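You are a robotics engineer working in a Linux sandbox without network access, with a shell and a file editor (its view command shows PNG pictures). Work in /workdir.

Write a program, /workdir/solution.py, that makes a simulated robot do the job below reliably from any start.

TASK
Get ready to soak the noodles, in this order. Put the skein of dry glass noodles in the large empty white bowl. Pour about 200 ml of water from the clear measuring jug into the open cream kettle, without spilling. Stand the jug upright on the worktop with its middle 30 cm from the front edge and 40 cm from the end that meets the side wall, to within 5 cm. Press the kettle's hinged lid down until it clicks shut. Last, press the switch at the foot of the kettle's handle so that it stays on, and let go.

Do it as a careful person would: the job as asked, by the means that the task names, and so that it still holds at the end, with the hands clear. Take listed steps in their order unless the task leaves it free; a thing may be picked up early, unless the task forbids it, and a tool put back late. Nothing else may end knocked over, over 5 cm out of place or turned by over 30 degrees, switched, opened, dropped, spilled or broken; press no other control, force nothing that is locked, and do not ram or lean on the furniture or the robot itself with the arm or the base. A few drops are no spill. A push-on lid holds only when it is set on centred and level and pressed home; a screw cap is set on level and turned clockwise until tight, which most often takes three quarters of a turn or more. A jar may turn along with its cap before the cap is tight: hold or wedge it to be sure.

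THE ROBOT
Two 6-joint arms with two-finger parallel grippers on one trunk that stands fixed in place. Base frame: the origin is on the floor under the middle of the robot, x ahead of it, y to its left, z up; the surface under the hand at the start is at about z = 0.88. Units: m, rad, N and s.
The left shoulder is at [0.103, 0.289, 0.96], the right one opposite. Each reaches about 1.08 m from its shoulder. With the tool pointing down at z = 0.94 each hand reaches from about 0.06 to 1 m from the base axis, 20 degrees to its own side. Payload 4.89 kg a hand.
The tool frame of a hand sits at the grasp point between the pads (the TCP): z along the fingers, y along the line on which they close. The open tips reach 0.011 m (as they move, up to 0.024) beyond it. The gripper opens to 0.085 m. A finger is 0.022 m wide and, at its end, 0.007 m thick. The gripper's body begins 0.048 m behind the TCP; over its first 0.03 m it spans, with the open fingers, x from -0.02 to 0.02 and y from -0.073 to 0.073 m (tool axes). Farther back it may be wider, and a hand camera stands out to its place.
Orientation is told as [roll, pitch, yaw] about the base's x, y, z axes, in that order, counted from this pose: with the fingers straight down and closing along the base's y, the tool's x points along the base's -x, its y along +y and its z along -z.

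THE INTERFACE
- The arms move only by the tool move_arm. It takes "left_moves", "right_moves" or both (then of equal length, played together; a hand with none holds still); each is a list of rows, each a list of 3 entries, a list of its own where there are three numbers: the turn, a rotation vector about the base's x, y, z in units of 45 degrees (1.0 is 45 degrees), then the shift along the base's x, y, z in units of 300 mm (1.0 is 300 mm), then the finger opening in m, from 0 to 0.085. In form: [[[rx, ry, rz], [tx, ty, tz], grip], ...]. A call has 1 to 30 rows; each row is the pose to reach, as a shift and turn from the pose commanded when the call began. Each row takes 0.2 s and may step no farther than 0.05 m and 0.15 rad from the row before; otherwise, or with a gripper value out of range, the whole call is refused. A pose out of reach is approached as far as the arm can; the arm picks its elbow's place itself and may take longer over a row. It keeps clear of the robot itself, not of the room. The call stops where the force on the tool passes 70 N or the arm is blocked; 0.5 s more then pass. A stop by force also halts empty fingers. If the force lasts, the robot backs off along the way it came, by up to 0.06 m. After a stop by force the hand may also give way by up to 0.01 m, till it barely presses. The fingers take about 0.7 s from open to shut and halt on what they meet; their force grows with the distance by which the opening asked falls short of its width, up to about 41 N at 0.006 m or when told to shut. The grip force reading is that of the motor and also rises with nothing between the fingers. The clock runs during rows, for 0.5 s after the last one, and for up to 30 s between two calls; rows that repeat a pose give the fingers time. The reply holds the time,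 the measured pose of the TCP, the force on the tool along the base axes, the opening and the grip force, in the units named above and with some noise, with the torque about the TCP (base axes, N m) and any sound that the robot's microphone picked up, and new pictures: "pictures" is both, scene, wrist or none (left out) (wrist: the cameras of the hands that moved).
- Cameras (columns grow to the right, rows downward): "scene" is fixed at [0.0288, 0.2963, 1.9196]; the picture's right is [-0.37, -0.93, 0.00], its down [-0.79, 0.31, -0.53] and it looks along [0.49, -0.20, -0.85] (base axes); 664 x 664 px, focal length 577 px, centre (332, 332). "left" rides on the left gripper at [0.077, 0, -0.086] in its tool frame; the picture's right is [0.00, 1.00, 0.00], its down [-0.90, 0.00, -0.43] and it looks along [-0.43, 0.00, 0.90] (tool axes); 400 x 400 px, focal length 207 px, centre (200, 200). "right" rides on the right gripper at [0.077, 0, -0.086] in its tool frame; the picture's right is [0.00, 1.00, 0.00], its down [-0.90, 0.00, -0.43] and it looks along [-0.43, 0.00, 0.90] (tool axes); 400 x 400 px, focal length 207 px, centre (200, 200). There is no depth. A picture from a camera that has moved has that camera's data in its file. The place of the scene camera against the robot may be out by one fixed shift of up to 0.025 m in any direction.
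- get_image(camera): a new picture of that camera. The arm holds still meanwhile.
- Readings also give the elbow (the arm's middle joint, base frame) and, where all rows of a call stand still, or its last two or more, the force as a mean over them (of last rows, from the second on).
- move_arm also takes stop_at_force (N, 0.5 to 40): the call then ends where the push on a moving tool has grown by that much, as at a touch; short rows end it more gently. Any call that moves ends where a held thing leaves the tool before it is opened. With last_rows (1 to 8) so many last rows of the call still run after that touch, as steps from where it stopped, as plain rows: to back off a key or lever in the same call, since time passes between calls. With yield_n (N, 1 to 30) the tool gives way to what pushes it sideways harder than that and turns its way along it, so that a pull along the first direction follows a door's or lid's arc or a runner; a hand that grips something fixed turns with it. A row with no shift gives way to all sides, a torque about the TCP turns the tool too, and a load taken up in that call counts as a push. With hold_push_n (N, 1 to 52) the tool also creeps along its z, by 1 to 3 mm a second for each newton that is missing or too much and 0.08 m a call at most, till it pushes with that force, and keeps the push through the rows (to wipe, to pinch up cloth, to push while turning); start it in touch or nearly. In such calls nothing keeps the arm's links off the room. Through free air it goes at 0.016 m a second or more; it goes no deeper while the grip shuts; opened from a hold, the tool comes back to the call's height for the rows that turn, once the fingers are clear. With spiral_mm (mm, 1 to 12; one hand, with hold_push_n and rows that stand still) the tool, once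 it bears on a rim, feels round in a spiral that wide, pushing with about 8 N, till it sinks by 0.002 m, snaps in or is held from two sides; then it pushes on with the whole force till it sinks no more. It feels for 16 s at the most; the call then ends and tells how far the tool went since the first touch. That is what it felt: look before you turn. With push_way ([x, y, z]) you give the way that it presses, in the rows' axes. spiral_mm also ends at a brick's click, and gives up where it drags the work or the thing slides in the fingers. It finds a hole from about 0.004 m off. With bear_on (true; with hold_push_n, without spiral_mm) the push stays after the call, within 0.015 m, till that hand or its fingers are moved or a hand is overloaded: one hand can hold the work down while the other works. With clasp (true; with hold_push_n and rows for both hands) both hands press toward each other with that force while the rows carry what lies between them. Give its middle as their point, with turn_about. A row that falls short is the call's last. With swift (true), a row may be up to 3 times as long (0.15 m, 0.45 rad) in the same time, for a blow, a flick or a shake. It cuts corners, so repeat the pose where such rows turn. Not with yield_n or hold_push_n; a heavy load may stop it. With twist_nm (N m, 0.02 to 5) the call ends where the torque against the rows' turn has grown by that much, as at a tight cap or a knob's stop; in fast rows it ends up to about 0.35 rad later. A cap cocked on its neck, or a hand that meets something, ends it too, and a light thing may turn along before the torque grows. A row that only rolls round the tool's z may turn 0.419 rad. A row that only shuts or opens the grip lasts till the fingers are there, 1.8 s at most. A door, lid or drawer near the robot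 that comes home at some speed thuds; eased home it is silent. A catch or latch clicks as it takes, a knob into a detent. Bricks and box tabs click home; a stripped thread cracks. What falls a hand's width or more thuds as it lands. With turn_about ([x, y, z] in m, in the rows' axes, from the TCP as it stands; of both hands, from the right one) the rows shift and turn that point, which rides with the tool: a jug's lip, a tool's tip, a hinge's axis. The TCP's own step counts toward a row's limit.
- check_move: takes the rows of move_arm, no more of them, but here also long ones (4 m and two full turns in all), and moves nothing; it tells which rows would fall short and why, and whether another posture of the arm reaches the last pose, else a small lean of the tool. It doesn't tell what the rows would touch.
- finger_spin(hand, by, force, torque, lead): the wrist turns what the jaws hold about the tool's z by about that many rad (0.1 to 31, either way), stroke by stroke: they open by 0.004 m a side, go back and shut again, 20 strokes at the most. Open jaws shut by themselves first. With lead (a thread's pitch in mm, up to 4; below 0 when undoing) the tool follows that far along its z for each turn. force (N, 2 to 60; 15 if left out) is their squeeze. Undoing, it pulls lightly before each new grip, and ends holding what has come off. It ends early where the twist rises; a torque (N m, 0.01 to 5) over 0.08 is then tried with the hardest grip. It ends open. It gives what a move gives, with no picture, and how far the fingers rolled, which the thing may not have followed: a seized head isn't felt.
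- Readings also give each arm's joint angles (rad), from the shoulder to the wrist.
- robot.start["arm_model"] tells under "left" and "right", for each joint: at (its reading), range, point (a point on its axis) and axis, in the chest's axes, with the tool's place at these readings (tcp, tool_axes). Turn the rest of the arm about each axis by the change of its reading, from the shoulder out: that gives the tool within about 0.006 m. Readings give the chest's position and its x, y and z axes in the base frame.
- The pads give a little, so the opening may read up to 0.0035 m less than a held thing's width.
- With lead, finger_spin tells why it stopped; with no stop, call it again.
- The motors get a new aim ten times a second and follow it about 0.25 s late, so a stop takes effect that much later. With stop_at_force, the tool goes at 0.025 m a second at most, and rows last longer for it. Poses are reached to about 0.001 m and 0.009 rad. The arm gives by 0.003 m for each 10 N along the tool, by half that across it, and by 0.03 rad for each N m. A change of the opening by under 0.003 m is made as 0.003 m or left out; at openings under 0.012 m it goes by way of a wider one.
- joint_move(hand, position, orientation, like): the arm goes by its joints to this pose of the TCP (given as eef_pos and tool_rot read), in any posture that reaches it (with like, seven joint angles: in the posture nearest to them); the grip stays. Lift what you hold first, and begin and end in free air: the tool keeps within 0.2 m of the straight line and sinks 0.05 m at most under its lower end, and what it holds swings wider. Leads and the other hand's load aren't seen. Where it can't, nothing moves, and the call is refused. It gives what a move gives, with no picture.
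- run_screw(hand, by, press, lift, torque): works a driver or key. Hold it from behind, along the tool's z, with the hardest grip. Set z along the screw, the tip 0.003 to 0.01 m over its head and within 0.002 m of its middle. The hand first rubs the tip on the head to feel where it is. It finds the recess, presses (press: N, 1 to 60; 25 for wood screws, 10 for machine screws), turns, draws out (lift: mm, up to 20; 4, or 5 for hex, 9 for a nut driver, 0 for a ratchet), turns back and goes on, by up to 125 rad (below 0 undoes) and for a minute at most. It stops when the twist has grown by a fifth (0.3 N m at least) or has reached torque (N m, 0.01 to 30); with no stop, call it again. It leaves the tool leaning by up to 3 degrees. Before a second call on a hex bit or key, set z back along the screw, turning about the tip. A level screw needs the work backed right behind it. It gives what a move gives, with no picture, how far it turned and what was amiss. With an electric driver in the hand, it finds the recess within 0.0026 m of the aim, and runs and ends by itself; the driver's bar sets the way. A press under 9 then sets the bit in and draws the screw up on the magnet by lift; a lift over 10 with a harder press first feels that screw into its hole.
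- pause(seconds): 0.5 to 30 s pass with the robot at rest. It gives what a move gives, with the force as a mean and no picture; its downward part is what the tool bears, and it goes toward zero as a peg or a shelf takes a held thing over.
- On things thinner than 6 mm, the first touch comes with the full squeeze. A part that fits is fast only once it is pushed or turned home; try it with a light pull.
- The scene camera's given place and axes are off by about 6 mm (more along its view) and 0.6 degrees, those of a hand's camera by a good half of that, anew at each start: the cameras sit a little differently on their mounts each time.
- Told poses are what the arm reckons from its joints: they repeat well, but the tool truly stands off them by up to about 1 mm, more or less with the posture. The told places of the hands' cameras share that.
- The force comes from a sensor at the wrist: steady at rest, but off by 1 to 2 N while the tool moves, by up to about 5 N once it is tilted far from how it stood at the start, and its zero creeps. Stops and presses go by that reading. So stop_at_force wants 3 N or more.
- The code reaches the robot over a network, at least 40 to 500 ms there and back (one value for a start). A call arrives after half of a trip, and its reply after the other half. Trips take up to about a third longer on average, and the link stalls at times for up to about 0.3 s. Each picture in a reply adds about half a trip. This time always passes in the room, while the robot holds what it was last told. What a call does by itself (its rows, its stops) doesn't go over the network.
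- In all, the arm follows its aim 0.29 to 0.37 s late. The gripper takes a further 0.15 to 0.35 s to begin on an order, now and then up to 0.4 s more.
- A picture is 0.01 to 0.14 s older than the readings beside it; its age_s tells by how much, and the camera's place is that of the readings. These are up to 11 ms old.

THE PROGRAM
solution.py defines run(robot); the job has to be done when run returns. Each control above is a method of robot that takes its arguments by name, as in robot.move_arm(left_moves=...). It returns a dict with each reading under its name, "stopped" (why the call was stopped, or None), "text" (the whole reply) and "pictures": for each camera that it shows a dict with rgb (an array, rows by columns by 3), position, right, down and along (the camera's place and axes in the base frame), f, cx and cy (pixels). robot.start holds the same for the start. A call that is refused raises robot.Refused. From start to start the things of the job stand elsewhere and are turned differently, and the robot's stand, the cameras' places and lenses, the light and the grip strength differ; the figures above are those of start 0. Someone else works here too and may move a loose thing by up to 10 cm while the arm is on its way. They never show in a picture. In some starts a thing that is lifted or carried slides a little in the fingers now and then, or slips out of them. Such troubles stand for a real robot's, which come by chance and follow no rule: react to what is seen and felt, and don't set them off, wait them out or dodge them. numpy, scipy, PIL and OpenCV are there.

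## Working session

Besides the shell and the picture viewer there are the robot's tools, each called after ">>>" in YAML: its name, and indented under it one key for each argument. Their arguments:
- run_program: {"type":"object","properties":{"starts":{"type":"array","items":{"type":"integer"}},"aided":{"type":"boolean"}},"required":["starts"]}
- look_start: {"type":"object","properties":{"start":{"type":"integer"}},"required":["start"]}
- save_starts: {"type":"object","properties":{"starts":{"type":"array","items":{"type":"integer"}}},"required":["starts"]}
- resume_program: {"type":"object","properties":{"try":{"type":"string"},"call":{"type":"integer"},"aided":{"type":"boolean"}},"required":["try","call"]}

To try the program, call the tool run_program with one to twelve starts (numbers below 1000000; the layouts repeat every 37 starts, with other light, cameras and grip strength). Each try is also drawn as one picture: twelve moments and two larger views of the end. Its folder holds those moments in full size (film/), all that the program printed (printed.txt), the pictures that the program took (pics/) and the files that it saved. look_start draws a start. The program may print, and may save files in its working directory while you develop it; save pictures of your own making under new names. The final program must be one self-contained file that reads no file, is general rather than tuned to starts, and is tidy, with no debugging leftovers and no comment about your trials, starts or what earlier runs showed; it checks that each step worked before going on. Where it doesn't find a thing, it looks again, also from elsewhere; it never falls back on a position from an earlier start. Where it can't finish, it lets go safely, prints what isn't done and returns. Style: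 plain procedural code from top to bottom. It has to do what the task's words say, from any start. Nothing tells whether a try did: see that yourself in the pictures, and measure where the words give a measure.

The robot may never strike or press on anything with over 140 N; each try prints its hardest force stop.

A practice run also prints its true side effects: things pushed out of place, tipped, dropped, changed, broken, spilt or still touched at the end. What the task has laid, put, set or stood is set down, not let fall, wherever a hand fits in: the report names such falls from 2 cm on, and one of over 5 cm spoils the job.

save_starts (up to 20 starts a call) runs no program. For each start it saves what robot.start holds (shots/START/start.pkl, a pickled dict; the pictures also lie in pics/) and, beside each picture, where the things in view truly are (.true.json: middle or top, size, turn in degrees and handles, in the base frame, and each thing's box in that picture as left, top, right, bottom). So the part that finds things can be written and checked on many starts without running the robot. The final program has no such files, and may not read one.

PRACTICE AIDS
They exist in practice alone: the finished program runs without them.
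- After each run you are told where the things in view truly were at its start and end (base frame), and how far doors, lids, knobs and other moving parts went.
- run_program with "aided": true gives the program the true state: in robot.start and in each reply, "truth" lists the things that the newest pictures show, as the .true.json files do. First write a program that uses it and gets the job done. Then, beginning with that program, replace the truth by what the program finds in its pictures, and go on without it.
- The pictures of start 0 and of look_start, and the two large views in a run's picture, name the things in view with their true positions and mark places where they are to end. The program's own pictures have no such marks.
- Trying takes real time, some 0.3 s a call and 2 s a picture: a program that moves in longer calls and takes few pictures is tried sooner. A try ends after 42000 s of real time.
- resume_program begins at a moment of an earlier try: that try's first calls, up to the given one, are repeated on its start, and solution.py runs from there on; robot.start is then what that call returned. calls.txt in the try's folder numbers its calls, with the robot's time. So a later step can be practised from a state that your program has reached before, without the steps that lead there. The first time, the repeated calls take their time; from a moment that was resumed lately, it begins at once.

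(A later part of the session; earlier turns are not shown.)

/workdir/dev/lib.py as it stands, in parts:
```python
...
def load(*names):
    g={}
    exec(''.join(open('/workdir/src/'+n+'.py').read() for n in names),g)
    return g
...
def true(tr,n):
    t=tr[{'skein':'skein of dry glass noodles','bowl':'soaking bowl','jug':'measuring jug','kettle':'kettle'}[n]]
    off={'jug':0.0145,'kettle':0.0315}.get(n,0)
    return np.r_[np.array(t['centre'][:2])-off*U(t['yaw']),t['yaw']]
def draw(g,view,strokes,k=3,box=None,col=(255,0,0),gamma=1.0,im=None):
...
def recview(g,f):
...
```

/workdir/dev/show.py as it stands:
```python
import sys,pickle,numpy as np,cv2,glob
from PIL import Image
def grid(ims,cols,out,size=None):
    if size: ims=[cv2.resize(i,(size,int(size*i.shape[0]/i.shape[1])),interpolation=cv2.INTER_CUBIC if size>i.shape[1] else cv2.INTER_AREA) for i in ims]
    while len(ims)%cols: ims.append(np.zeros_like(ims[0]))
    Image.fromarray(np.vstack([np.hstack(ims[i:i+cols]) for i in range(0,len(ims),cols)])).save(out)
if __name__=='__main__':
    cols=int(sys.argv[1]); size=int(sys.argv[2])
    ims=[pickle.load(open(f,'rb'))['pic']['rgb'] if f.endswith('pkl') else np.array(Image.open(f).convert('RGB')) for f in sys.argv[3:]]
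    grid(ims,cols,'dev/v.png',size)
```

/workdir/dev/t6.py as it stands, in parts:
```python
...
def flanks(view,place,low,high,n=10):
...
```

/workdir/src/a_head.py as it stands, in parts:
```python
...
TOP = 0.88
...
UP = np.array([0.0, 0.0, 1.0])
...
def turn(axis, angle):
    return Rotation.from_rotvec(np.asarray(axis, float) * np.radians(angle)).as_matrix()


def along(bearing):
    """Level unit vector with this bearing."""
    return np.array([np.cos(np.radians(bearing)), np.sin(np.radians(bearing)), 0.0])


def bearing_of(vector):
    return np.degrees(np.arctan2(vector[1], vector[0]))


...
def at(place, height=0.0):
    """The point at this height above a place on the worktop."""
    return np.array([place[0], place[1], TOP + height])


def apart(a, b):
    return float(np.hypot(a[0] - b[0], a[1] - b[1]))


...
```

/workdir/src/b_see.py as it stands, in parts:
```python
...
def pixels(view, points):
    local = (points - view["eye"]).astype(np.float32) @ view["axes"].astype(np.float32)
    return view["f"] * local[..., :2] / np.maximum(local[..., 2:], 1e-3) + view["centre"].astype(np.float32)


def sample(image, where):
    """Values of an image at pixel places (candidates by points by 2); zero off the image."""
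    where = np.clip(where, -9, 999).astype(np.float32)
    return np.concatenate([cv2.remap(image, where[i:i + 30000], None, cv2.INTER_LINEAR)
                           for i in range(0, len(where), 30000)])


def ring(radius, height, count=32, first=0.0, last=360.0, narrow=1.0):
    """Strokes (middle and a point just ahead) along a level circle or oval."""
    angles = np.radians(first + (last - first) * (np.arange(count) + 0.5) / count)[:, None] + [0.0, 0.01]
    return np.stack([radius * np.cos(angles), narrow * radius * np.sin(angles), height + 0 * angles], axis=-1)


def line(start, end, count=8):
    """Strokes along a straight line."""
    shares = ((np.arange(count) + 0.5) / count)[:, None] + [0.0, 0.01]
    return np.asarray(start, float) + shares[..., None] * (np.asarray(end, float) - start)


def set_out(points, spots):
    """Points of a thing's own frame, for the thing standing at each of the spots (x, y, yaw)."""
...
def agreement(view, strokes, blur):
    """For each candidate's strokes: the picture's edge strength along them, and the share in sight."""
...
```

```bash
cd /workdir; cat > dev/t8.py <<'E'
from lib import *
from scipy.signal import find_peaks
g=load('a_head','b_see'); globals().update({k:v for k,v in g.items() if not k.startswith('__')})
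fs=sorted(glob.glob('runs/010_*/v*_level*.png'))+['runs/004_start4/%s.pkl'%n for n in('j1','j2','j3','j4','j5','j6')]
ims=[]
for f in fs:
    v,tr,d=recview(g,f); j=true(tr,'jug'); b=bearing_of(v['eye']-at(j))
    zs=np.arange(-0.006,0.05,0.0002); rows=[]
    print(f[5:],'dist %.3f h %.3f'%(apart(v['eye'],j),v['eye'][2]-TOP))
    for name,a0 in (('near',b),('far',b+180)):
        S=np.array([set_out(ring(0.0485+0.07*z,z,20,a0-45,a0+45),[[j[0],j[1],0]])[0] for z in zs])
        p=agreement(v,S,.3)[0]; pk,_=find_peaks(p,height=.5,prominence=.2)
        print('   ',name,[(round(zs[k]*1000,1),round(float(p[k]),1)) for k in pk])
    zs=np.arange(0.005,0.125,0.0002)
    red=v['light'][...,0]-v['light'][...,1]-0.5*v['light'].mean(2)
    pts=np.array([[at(j,z)+(0.050+.069*z)*along(j[2]-90+a) for a in np.linspace(-3,3,5)] for z in zs])
    pr=sample(red,pixels(v,pts)).mean(1); pr=pr-ndimage.gaussian_filter1d(pr,15)
    pk,_=find_peaks(pr,height=0.015,distance=40); print('    marks',np.round(zs[pk]*1000,1))
    if 'run' in f and '010' in f:
        c=pixels(v,at(j[:2],0.025)).astype(int)
        rgb=v['rgb'].astype(float); v['rgb']=np.clip((rgb-np.median(rgb[c[1]-30:c[1]+30,c[0]-50:c[0]+50]))*3+128,0,255).astype(np.uint8)
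        ims.append(draw(g,v,None,4,(c[0]-58,c[1]-55,c[0]+58,c[1]+65)))
grid(ims,4,'dev/v.png')
E
time python3 dev/t8.py
```

```text
010_start3/v18_levelbefore.png dist 0.169 h 0.198
    near [(np.float64(0.6), 1.0), (np.float64(42.8), 1.2)]
    far [(np.float64(18.0), 1.9), (np.float64(42.0), 2.5)]
    marks [ 38.2  67.4  80.8  97.  121.2]
010_start3/v19_levelbeforelow.png dist 0.214 h 0.099
    near [(np.float64(-0.8), 0.9), (np.float64(4.2), 2.3), (np.float64(30.8), 1.0), (np.float64(41.4), 0.9)]
    far [(np.float64(42.0), 1.6)]
    marks [ 44.6  67.8  96.8 120.8]
010_start3/v30_levelafter.png dist 0.170 h 0.199
    near [(np.float64(-0.2), 0.7), (np.float64(17.4), 2.1)]
    far [(np.float64(8.0), 1.2), (np.float64(14.4), 1.9), (np.float64(42.6), 0.6)]
    marks [  9.   38.4  69.   97.4 122.6]
010_start3/v31_levelafterlow.png dist 0.215 h 0.099
    near [(np.float64(-0.2), 0.9), (np.float64(4.4), 2.1), (np.float64(46.8), 0.7)]
    far [(np.float64(10.6), 0.6), (np.float64(14.8), 2.1), (np.float64(34.4), 0.6)]
    marks [ 12.4  36.8  66.8  80.6  95.6 121. ]
010_start36/v18_levelbefore.png dist 0.170 h 0.202
    near [(np.float64(-3.8), 0.9), (np.float64(5.8), 0.8), (np.float64(38.4), 1.8)]
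    far [(np.float64(14.6), 2.5), (np.float64(31.0), 0.7), (np.float64(35.8), 2.2)]
    marks [ 37.8  66.2  82.4  95.2 118.6]
010_start36/v19_levelbeforelow.png dist 0.216 h 0.100
    near [(np.float64(-2.4), 1.0), (np.float64(2.8), 3.0), (np.float64(23.4), 1.1), (np.float64(29.2), 1.2), (np.float64(35.8), 1.1), (np.float64(38.4), 0.6)]
    far [(np.float64(1.4), 0.6), (np.float64(23.6), 0.9), (np.float64(35.0), 1.0)]
    marks [ 36.2  64.   73.   93.2 117.6]
010_start36/v30_levelafter.png dist 0.170 h 0.201
    near [(np.float64(10.8), 2.5)]
    far [(np.float64(2.8), 1.6), (np.float64(7.8), 2.1)]
    marks [ 35.2  66.6  95.6 120.2]
010_start36/v31_levelafterlow.png dist 0.216 h 0.100
    near [(np.float64(-2.0), 1.1), (np.float64(2.8), 2.6), (np.float64(12.0), 0.9), (np.float64(42.0), 0.7)]
    far [(np.float64(3.6), 1.2), (np.float64(7.6), 2.7), (np.float64(31.0), 0.6), (np.float64(48.2), 0.5)]
    marks [  5.6  35.8  64.8  94.  117.2]
004_start4/j1.pkl dist 0.148 h 0.322
    near [(np.float64(40.0), 2.2)]
    far [(np.float64(13.2), 0.7), (np.float64(29.0), 0.7), (np.float64(39.2), 1.6)]
    marks [66.4 94.8]
004_start4/j2.pkl dist 0.200 h 0.221
    near [(np.float64(2.4), 1.1), (np.float64(34.6), 0.9), (np.float64(45.4), 1.0)]
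    far [(np.float64(15.6), 1.8), (np.float64(32.4), 0.5), (np.float64(38.2), 2.4)]
    marks [ 36.2  66.4  77.4  95.6 108.6 121. ]
004_start4/j3.pkl dist 0.210 h 0.092
    near [(np.float64(-1.6), 1.0), (np.float64(3.2), 2.5), (np.float64(28.8), 1.1), (np.float64(38.6), 1.4)]
    far [(np.float64(6.4), 0.7), (np.float64(38.4), 1.7)]
    marks [ 40.   64.4  96.  120.6]
004_start4/j4.pkl dist 0.219 h 0.091
    near [(np.float64(-1.6), 0.9), (np.float64(3.4), 2.5), (np.float64(27.4), 1.1), (np.float64(38.6), 1.4)]
    far [(np.float64(9.4), 0.8), (np.float64(38.8), 2.2)]
    marks [ 40.4  57.   66.   78.6  96.  120.6]
004_start4/j5.pkl dist 0.258 h 0.171
    near [(np.float64(3.0), 1.6), (np.float64(15.2), 0.8), (np.float64(39.6), 1.5)]
    far [(np.float64(20.6), 1.3), (np.float64(29.8), 0.7), (np.float64(37.8), 1.3)]
    marks [ 65.4  93.4 116.4]
004_start4/j6.pkl dist 0.285 h 0.172
    near [(np.float64(4.0), 1.6), (np.float64(40.0), 1.1)]
    far [(np.float64(23.2), 0.7), (np.float64(39.0), 2.5)]
    marks [ 99.2 114.2 122.6]
real	0m2.331s
user	0m2.464s
sys	0m0.070s
```

View /workdir/dev/v.png

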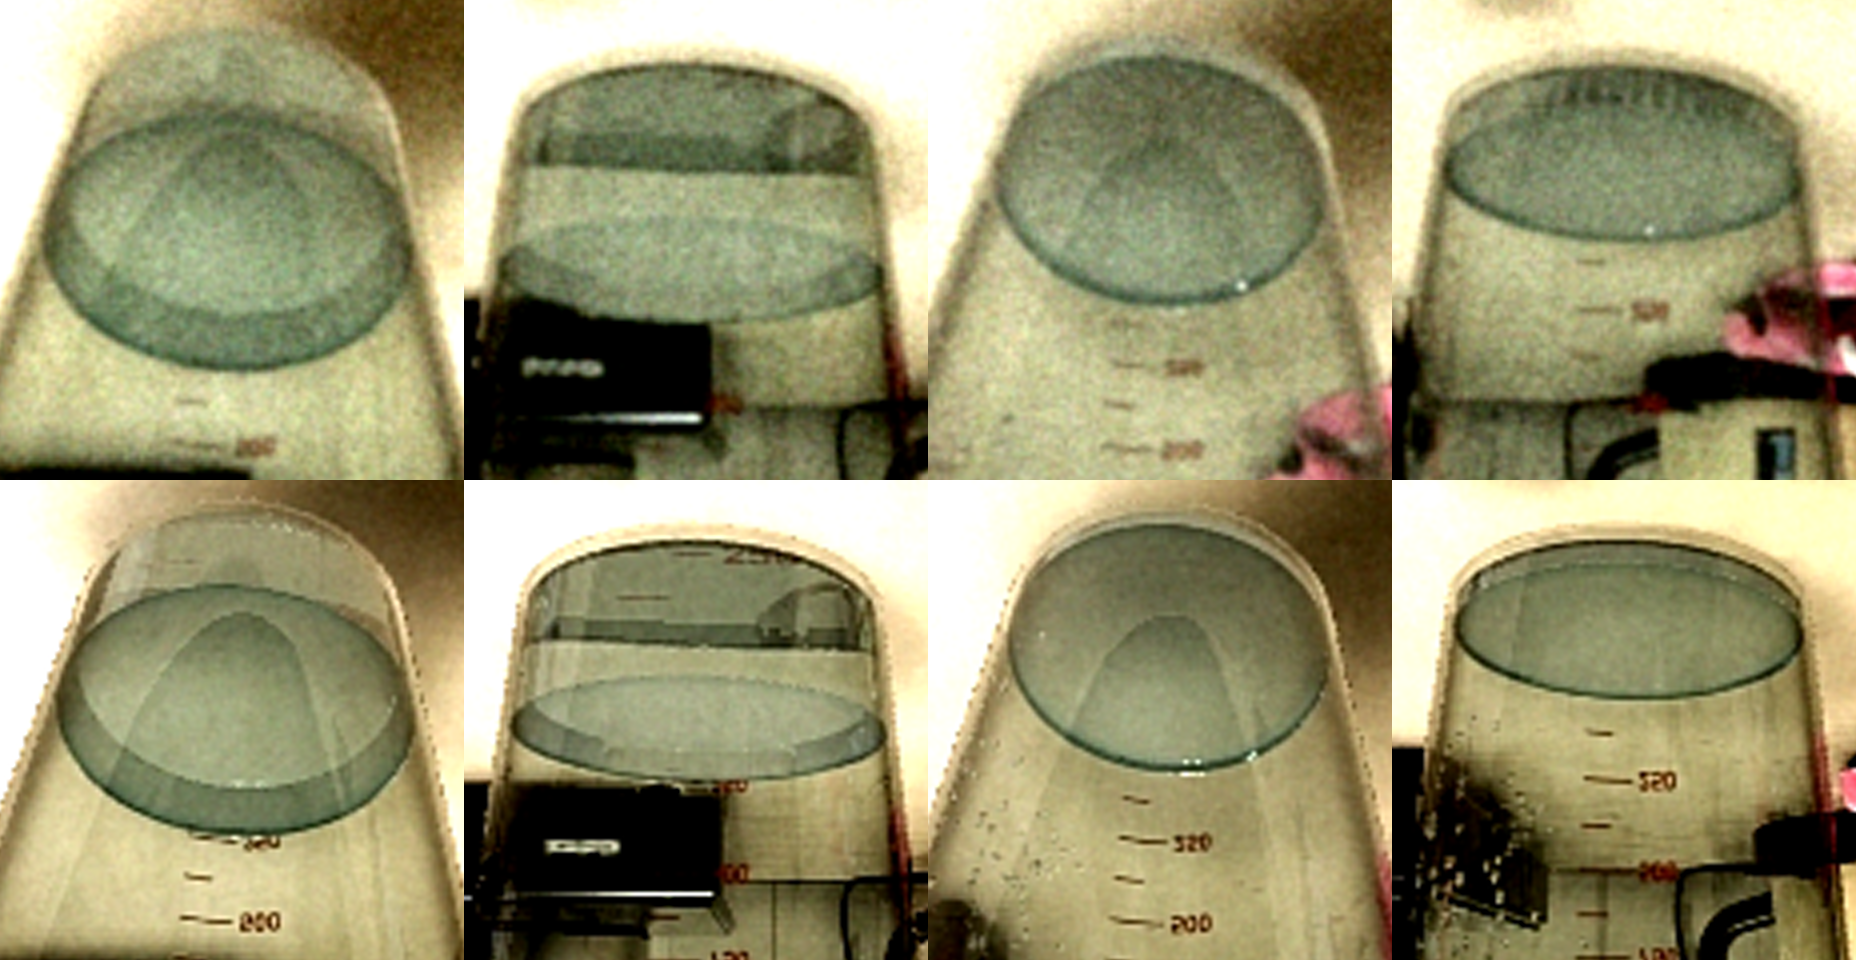

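```bash
cd /workdir; cat > dev/t9.py <<'E'
from lib import *
g=load('a_head','b_see'); globals().update({k:v for k,v in g.items() if not k.startswith('__')})
exec(open('dev/t6.py').read().split('ims=[]')[0].split('\n',2)[2])
fs=['runs/010_start36/v13_kettle.png','runs/010_start36/v14_kettle.png','runs/010_start36/v34_kettle.png','runs/010_start36/v36_switchon.png','runs/010_start3/v13_kettle.png','runs/004_start4/k2.pkl']
ims=[]
for f in fs:
    v,tr,d=recview(g,f); j=true(tr,'kettle') if 'kettle' in tr else j
    b=bearing_of(v['eye']-at(j))-j[2]
    S=np.concatenate([ring(.08,0,20,b-90,b+90),ring(.07,.04,20,b-80,b+80),ring(.06,.212,32)]+[line(np.multiply(a,(1,s,1)),np.multiply(b,(1,s,1)),5) for s in(-1,1) for a,b in [((-.052,.03,.212),(-.08,0,.212))]])
    S=np.concatenate([set_out(S,[j])[0],flanks(v,j[:2],(.07,0.04),(.06,.2))])
    c=np.clip(pixels(v,at(j[:2],0.12)).astype(int),100,300)
    ims.append(draw(g,v,S,3,(c[0]-100,c[1]-100,c[0]+100,c[1]+100),gamma=.6))
grid(ims,3,'dev/v.png')
E
python3 dev/t9.py
```

```text
(no output)
```

View /workdir/dev/v.png

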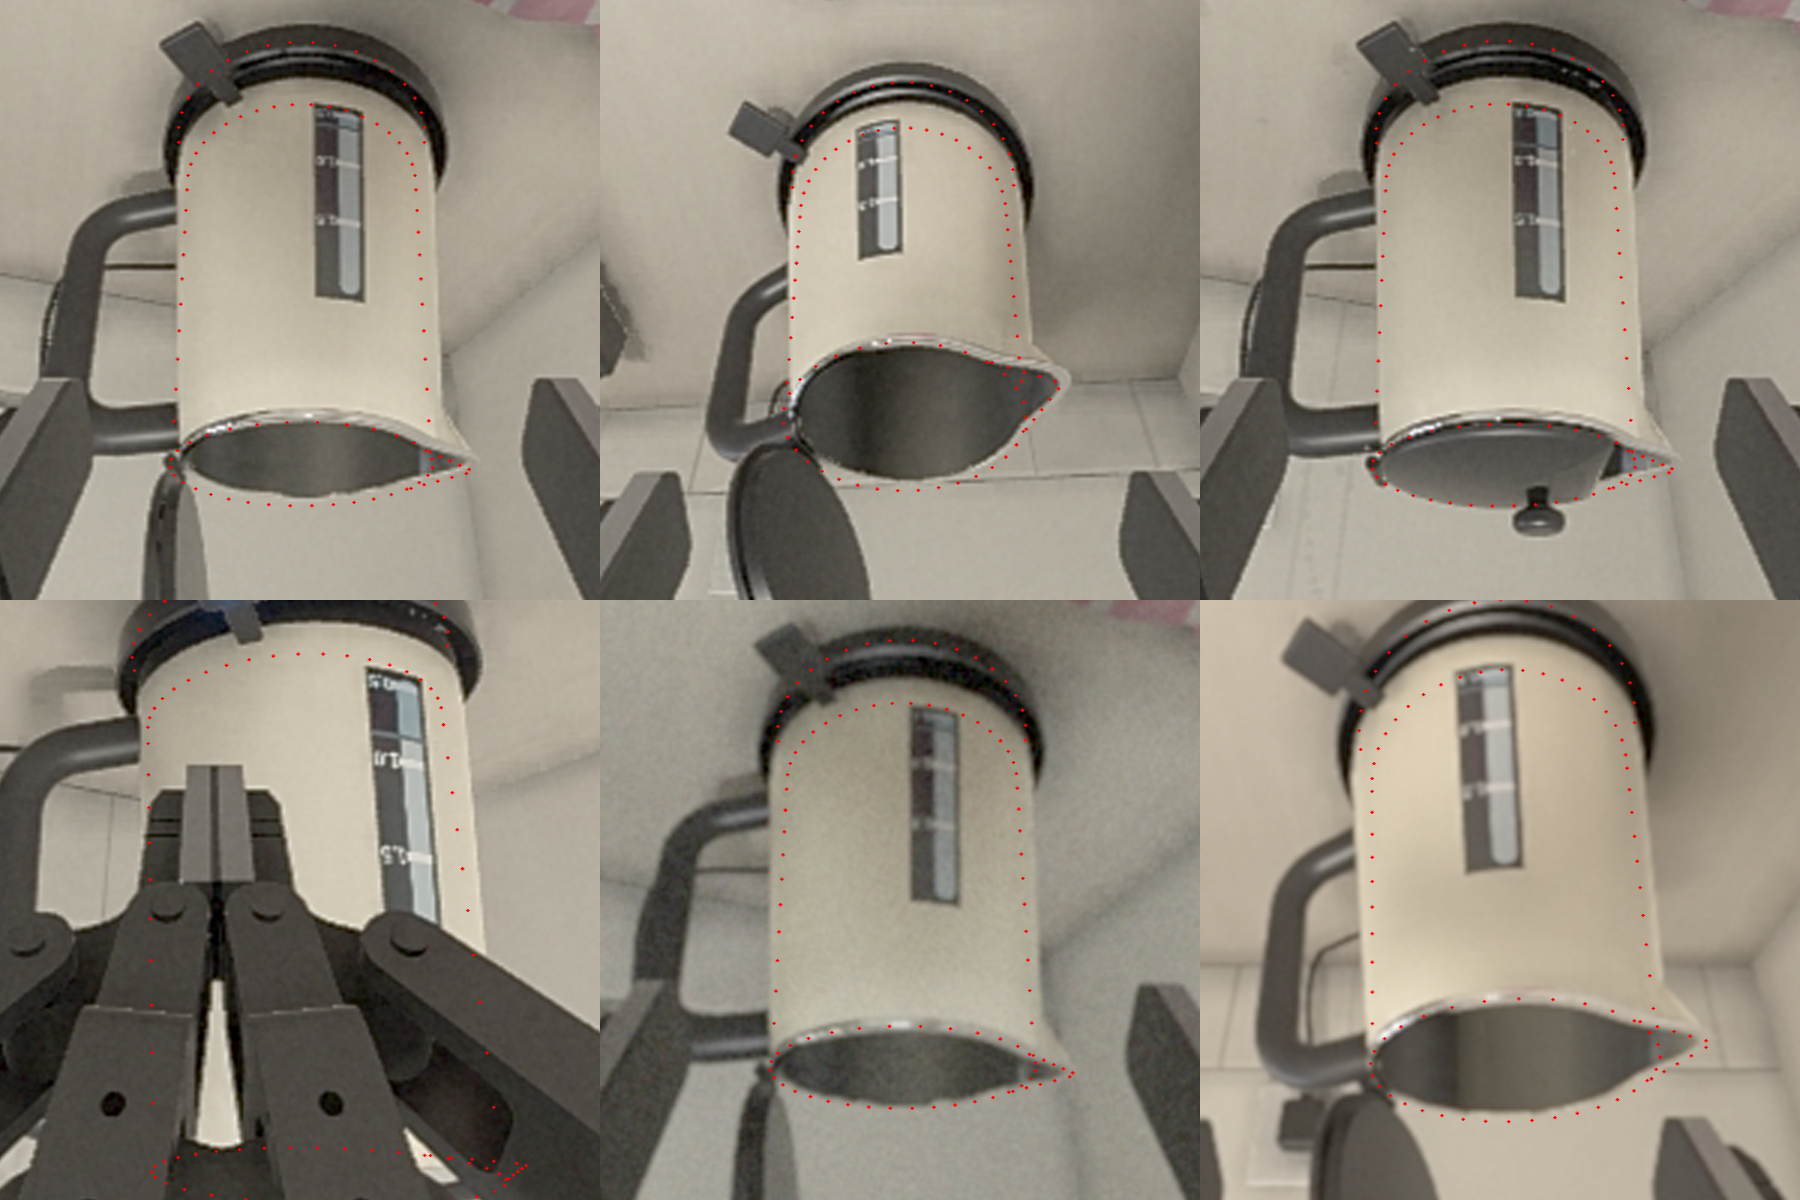

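```bash
cd /workdir; cat > dev/t10.py <<'E'
from lib import *
from scipy import optimize
g=load('a_head','b_see'); globals().update({k:v for k,v in g.items() if not k.startswith('__')})
exec(open('dev/t6.py').read().split('ims=[]')[0].split('\n',2)[2])
fs=sorted(glob.glob('runs/010_*/v1*_kettle.png'))+['runs/004_start4/k%d.pkl'%n for n in range(5)]
D=[]
for f in fs:
    v,tr,d=recview(g,f); D.append((f,v,true(tr,'kettle')))
P=dict(rb=.09,zb=0.002,rc=.078,zc=.028,r0=.078,r1=.064,wa=-115,wb=-131,wz0=.047,wz1=.155,ri=.056,zi=.211,sx=-.075,sz=.211,hx0=.112,hx1=.108,ho0=.136,ho1=.132,pr0=.095,pr1=.127,pw=.011,pz=.042,pb=-60)
def parts(P,v,j):
    b=bearing_of(v['eye']-at(j[:2]))-j[2]
    R=lambda z:P['r0']+(P['r1']-P['r0'])*(z-.04)/.15
    W=lambda a,z:R(z)*along(a)+UP*z
    q=turn(UP,P['pb'])
    o={'base':ring(P['rb'],P['zb'],20,b-70,b+70),'cream':ring(P['rc'],P['zc'],20,b-70,b+70),
       'win':np.concatenate([line(W(a,P['wz0']),W(a,P['wz1']),10) for a in(P['wa'],P['wb'])]+[line(W(P['wa'],z),W(P['wb'],z),4) for z in(P['wz0'],P['wz1'])]),
       'rim':ring(P['ri'],P['zi'],30,-140,140),
       'spout':np.concatenate([line(P['ri']*along(s*145)+UP*P['zi'],[P['sx'],s*.004,P['sz']],5) for s in(-1,1)]),
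       'hin':line([P['hx0'],0,.08],[P['hx1'],0,.17],8),'hout':line([P['ho0'],0,.08],[P['ho1'],0,.17],8),
       'pad':np.concatenate([line(q@[P['pr0']+.008,s*P['pw'],P['pz']],q@[P['pr1'],s*P['pw'],P['pz']],4) for s in(-1,1)]+[line(q@[P['pr1'],-P['pw'],P['pz']],q@[P['pr1'],P['pw'],P['pz']],4)])}
    o={k:set_out(s,[j])[0] for k,s in o.items()}
    o['flank']=flanks(v,j[:2],(P['r0'],.04),(P['r1'],.19),10)
    return o
for blur in (2.5,1.2,1.2,.3,.3):
    for names,w in ((('r0','r1'),'flank'),(('rb',),'base'),(('rc','zc'),'cream'),(('wa','wb','wz0','wz1'),'win'),(('ri','zi'),'rim'),(('sx',),'spout'),(('hx0','hx1'),'hin'),(('ho0','ho1'),'hout'),(('pr1','pw','pz','pb'),'pad')):
        if blur==2.5 and w in('pad',): continue
        sca=np.array([1 if n in('wa','wb','pb') else 1e-3 for n in names])
        def F(x):
            Q=dict(P); Q.update({n:P[n]+a for n,a in zip(names,x*sca)}); return -sum(agreement(v,parts(Q,v,j)[w][None],blur)[0][0] for f,v,j in D)
        r=optimize.minimize(F,np.zeros(len(names)),method='Nelder-Mead',options=dict(initial_simplex=np.r_[np.zeros((1,len(names))),1.5*np.eye(len(names))],xatol=.1,fatol=1e-2))
        P.update({n:P[n]+a for n,a in zip(names,r.x*sca)})
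    print({k:round(float(x),4) for k,x in P.items()})
ims=[]
for f,v,j in D:
    o=parts(P,v,j); print(f,{k:round(float(agreement(v,s[None],.3)[0][0]),2) for k,s in o.items()})
    c=np.clip(pixels(v,at(j[:2],0.12)).astype(int),100,300)
    ims.append(draw(g,v,np.concatenate(list(o.values())),3,(c[0]-100,c[1]-100,c[0]+100,c[1]+100),gamma=.6))
grid(ims,3,'dev/v.png',520)
E
time python3 dev/t10.py
```

```text
{'rb': 0.0889, 'zb': 0.002, 'rc': 0.0817, 'zc': 0.0327, 'r0': 0.0787, 'r1': 0.0644, 'wa': -110.9417, 'wb': -180.4819, 'wz0': 0.0542, 'wz1': 0.1574, 'ri': 0.055, 'zi': 0.2096, 'sx': -0.0727, 'sz': 0.211, 'hx0': 0.1159, 'hx1': 0.1105, 'ho0': 0.1401, 'ho1': 0.1336, 'pr0': 0.095, 'pr1': 0.127, 'pw': 0.011, 'pz': 0.042, 'pb': -60.0}
{'rb': 0.0907, 'zb': 0.002, 'rc': 0.0807, 'zc': 0.0317, 'r0': 0.0794, 'r1': 0.0643, 'wa': -111.2818, 'wb': -184.4707, 'wz0': 0.0568, 'wz1': 0.159, 'ri': 0.0544, 'zi': 0.2096, 'sx': -0.0741, 'sz': 0.211, 'hx0': 0.1163, 'hx1': 0.1112, 'ho0': 0.1398, 'ho1': 0.1348, 'pr0': 0.095, 'pr1': 0.1265, 'pw': 0.0123, 'pz': 0.0369, 'pb': -60.2578}
{'rb': 0.0907, 'zb': 0.002, 'rc': 0.0808, 'zc': 0.0319, 'r0': 0.0793, 'r1': 0.0644, 'wa': -111.2863, 'wb': -185.1763, 'wz0': 0.0565, 'wz1': 0.159, 'ri': 0.0544, 'zi': 0.2096, 'sx': -0.0738, 'sz': 0.211, 'hx0': 0.1163, 'hx1': 0.1112, 'ho0': 0.1398, 'ho1': 0.1348, 'pr0': 0.095, 'pr1': 0.1266, 'pw': 0.0122, 'pz': 0.0368, 'pb': -60.1985}
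{'rb': 0.091, 'zb': 0.002, 'rc': 0.0809, 'zc': 0.0316, 'r0': 0.0795, 'r1': 0.0643, 'wa': -111.1809, 'wb': -187.8086, 'wz0': 0.0551, 'wz1': 0.1606, 'ri': 0.0544, 'zi': 0.2092, 'sx': -0.0743, 'sz': 0.211, 'hx0': 0.1174, 'hx1': 0.1112, 'ho0': 0.1398, 'ho1': 0.136, 'pr0': 0.095, 'pr1': 0.1266, 'pw': 0.0123, 'pz': 0.0366, 'pb': -60.1434}
{'rb': 0.091, 'zb': 0.002, 'rc': 0.0808, 'zc': 0.0317, 'r0': 0.0795, 'r1': 0.0643, 'wa': -111.1809, 'wb': -187.8086, 'wz0': 0.0551, 'wz1': 0.1606, 'ri': 0.0545, 'zi': 0.2092, 'sx': -0.0743, 'sz': 0.211, 'hx0': 0.1174, 'hx1': 0.1112, 'ho0': 0.1396, 'ho1': 0.1362, 'pr0': 0.095, 'pr1': 0.1266, 'pw': 0.0123, 'pz': 0.0366, 'pb': -60.1434}
runs/010_start3/v13_kettle.png {'base': 1.26, 'cream': 1.99, 'win': 0.86, 'rim': 0.8, 'spout': 1.54, 'hin': 1.28, 'hout': 0.92, 'pad': 1.51, 'flank': 1.74}
runs/010_start3/v14_kettle.png {'base': 1.16, 'cream': 1.73, 'win': 1.48, 'rim': 1.58, 'spout': 1.9, 'hin': 1.86, 'hout': 2.32, 'pad': 1.84, 'flank': 1.97}
runs/010_start36/v13_kettle.png {'base': 1.28, 'cream': 1.72, 'win': 0.45, 'rim': 1.76, 'spout': 0.83, 'hin': 0.04, 'hout': 0.83, 'pad': 0.69, 'flank': -0.06}
runs/010_start36/v14_kettle.png {'base': 1.09, 'cream': 1.89, 'win': 0.73, 'rim': 1.84, 'spout': 1.2, 'hin': 0.12, 'hout': 2.54, 'pad': 0.99, 'flank': 0.3}
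runs/004_start4/k0.pkl {'base': 1.88, 'cream': 2.03, 'win': 1.61, 'rim': 1.77, 'spout': 1.52, 'hin': 1.67, 'hout': 2.54, 'pad': 1.53, 'flank': 1.93}
runs/004_start4/k1.pkl {'base': 1.74, 'cream': 1.82, 'win': 1.28, 'rim': 0.31, 'spout': -0.02, 'hin': 1.24, 'hout': 1.02, 'pad': 1.46, 'flank': 1.61}
runs/004_start4/k2.pkl {'base': 1.55, 'cream': 2.05, 'win': 1.51, 'rim': 1.66, 'spout': 1.96, 'hin': 2.4, 'hout': 2.0, 'pad': 2.09, 'flank': 1.77}
runs/004_start4/k3.pkl {'base': 0.68, 'cream': 1.83, 'win': 1.61, 'rim': 1.3, 'spout': 1.49, 'hin': 1.32, 'hout': 0.45, 'pad': 2.26, 'flank': 1.77}
runs/004_start4/k4.pkl {'base': 1.57, 'cream': 1.92, 'win': 0.83, 'rim': 1.7, 'spout': 0.0, 'hin': 2.02, 'hout': 1.13, 'pad': 1.23, 'flank': 1.52}
real	0m8.180s
user	0m8.272s
sys	0m0.096s
```

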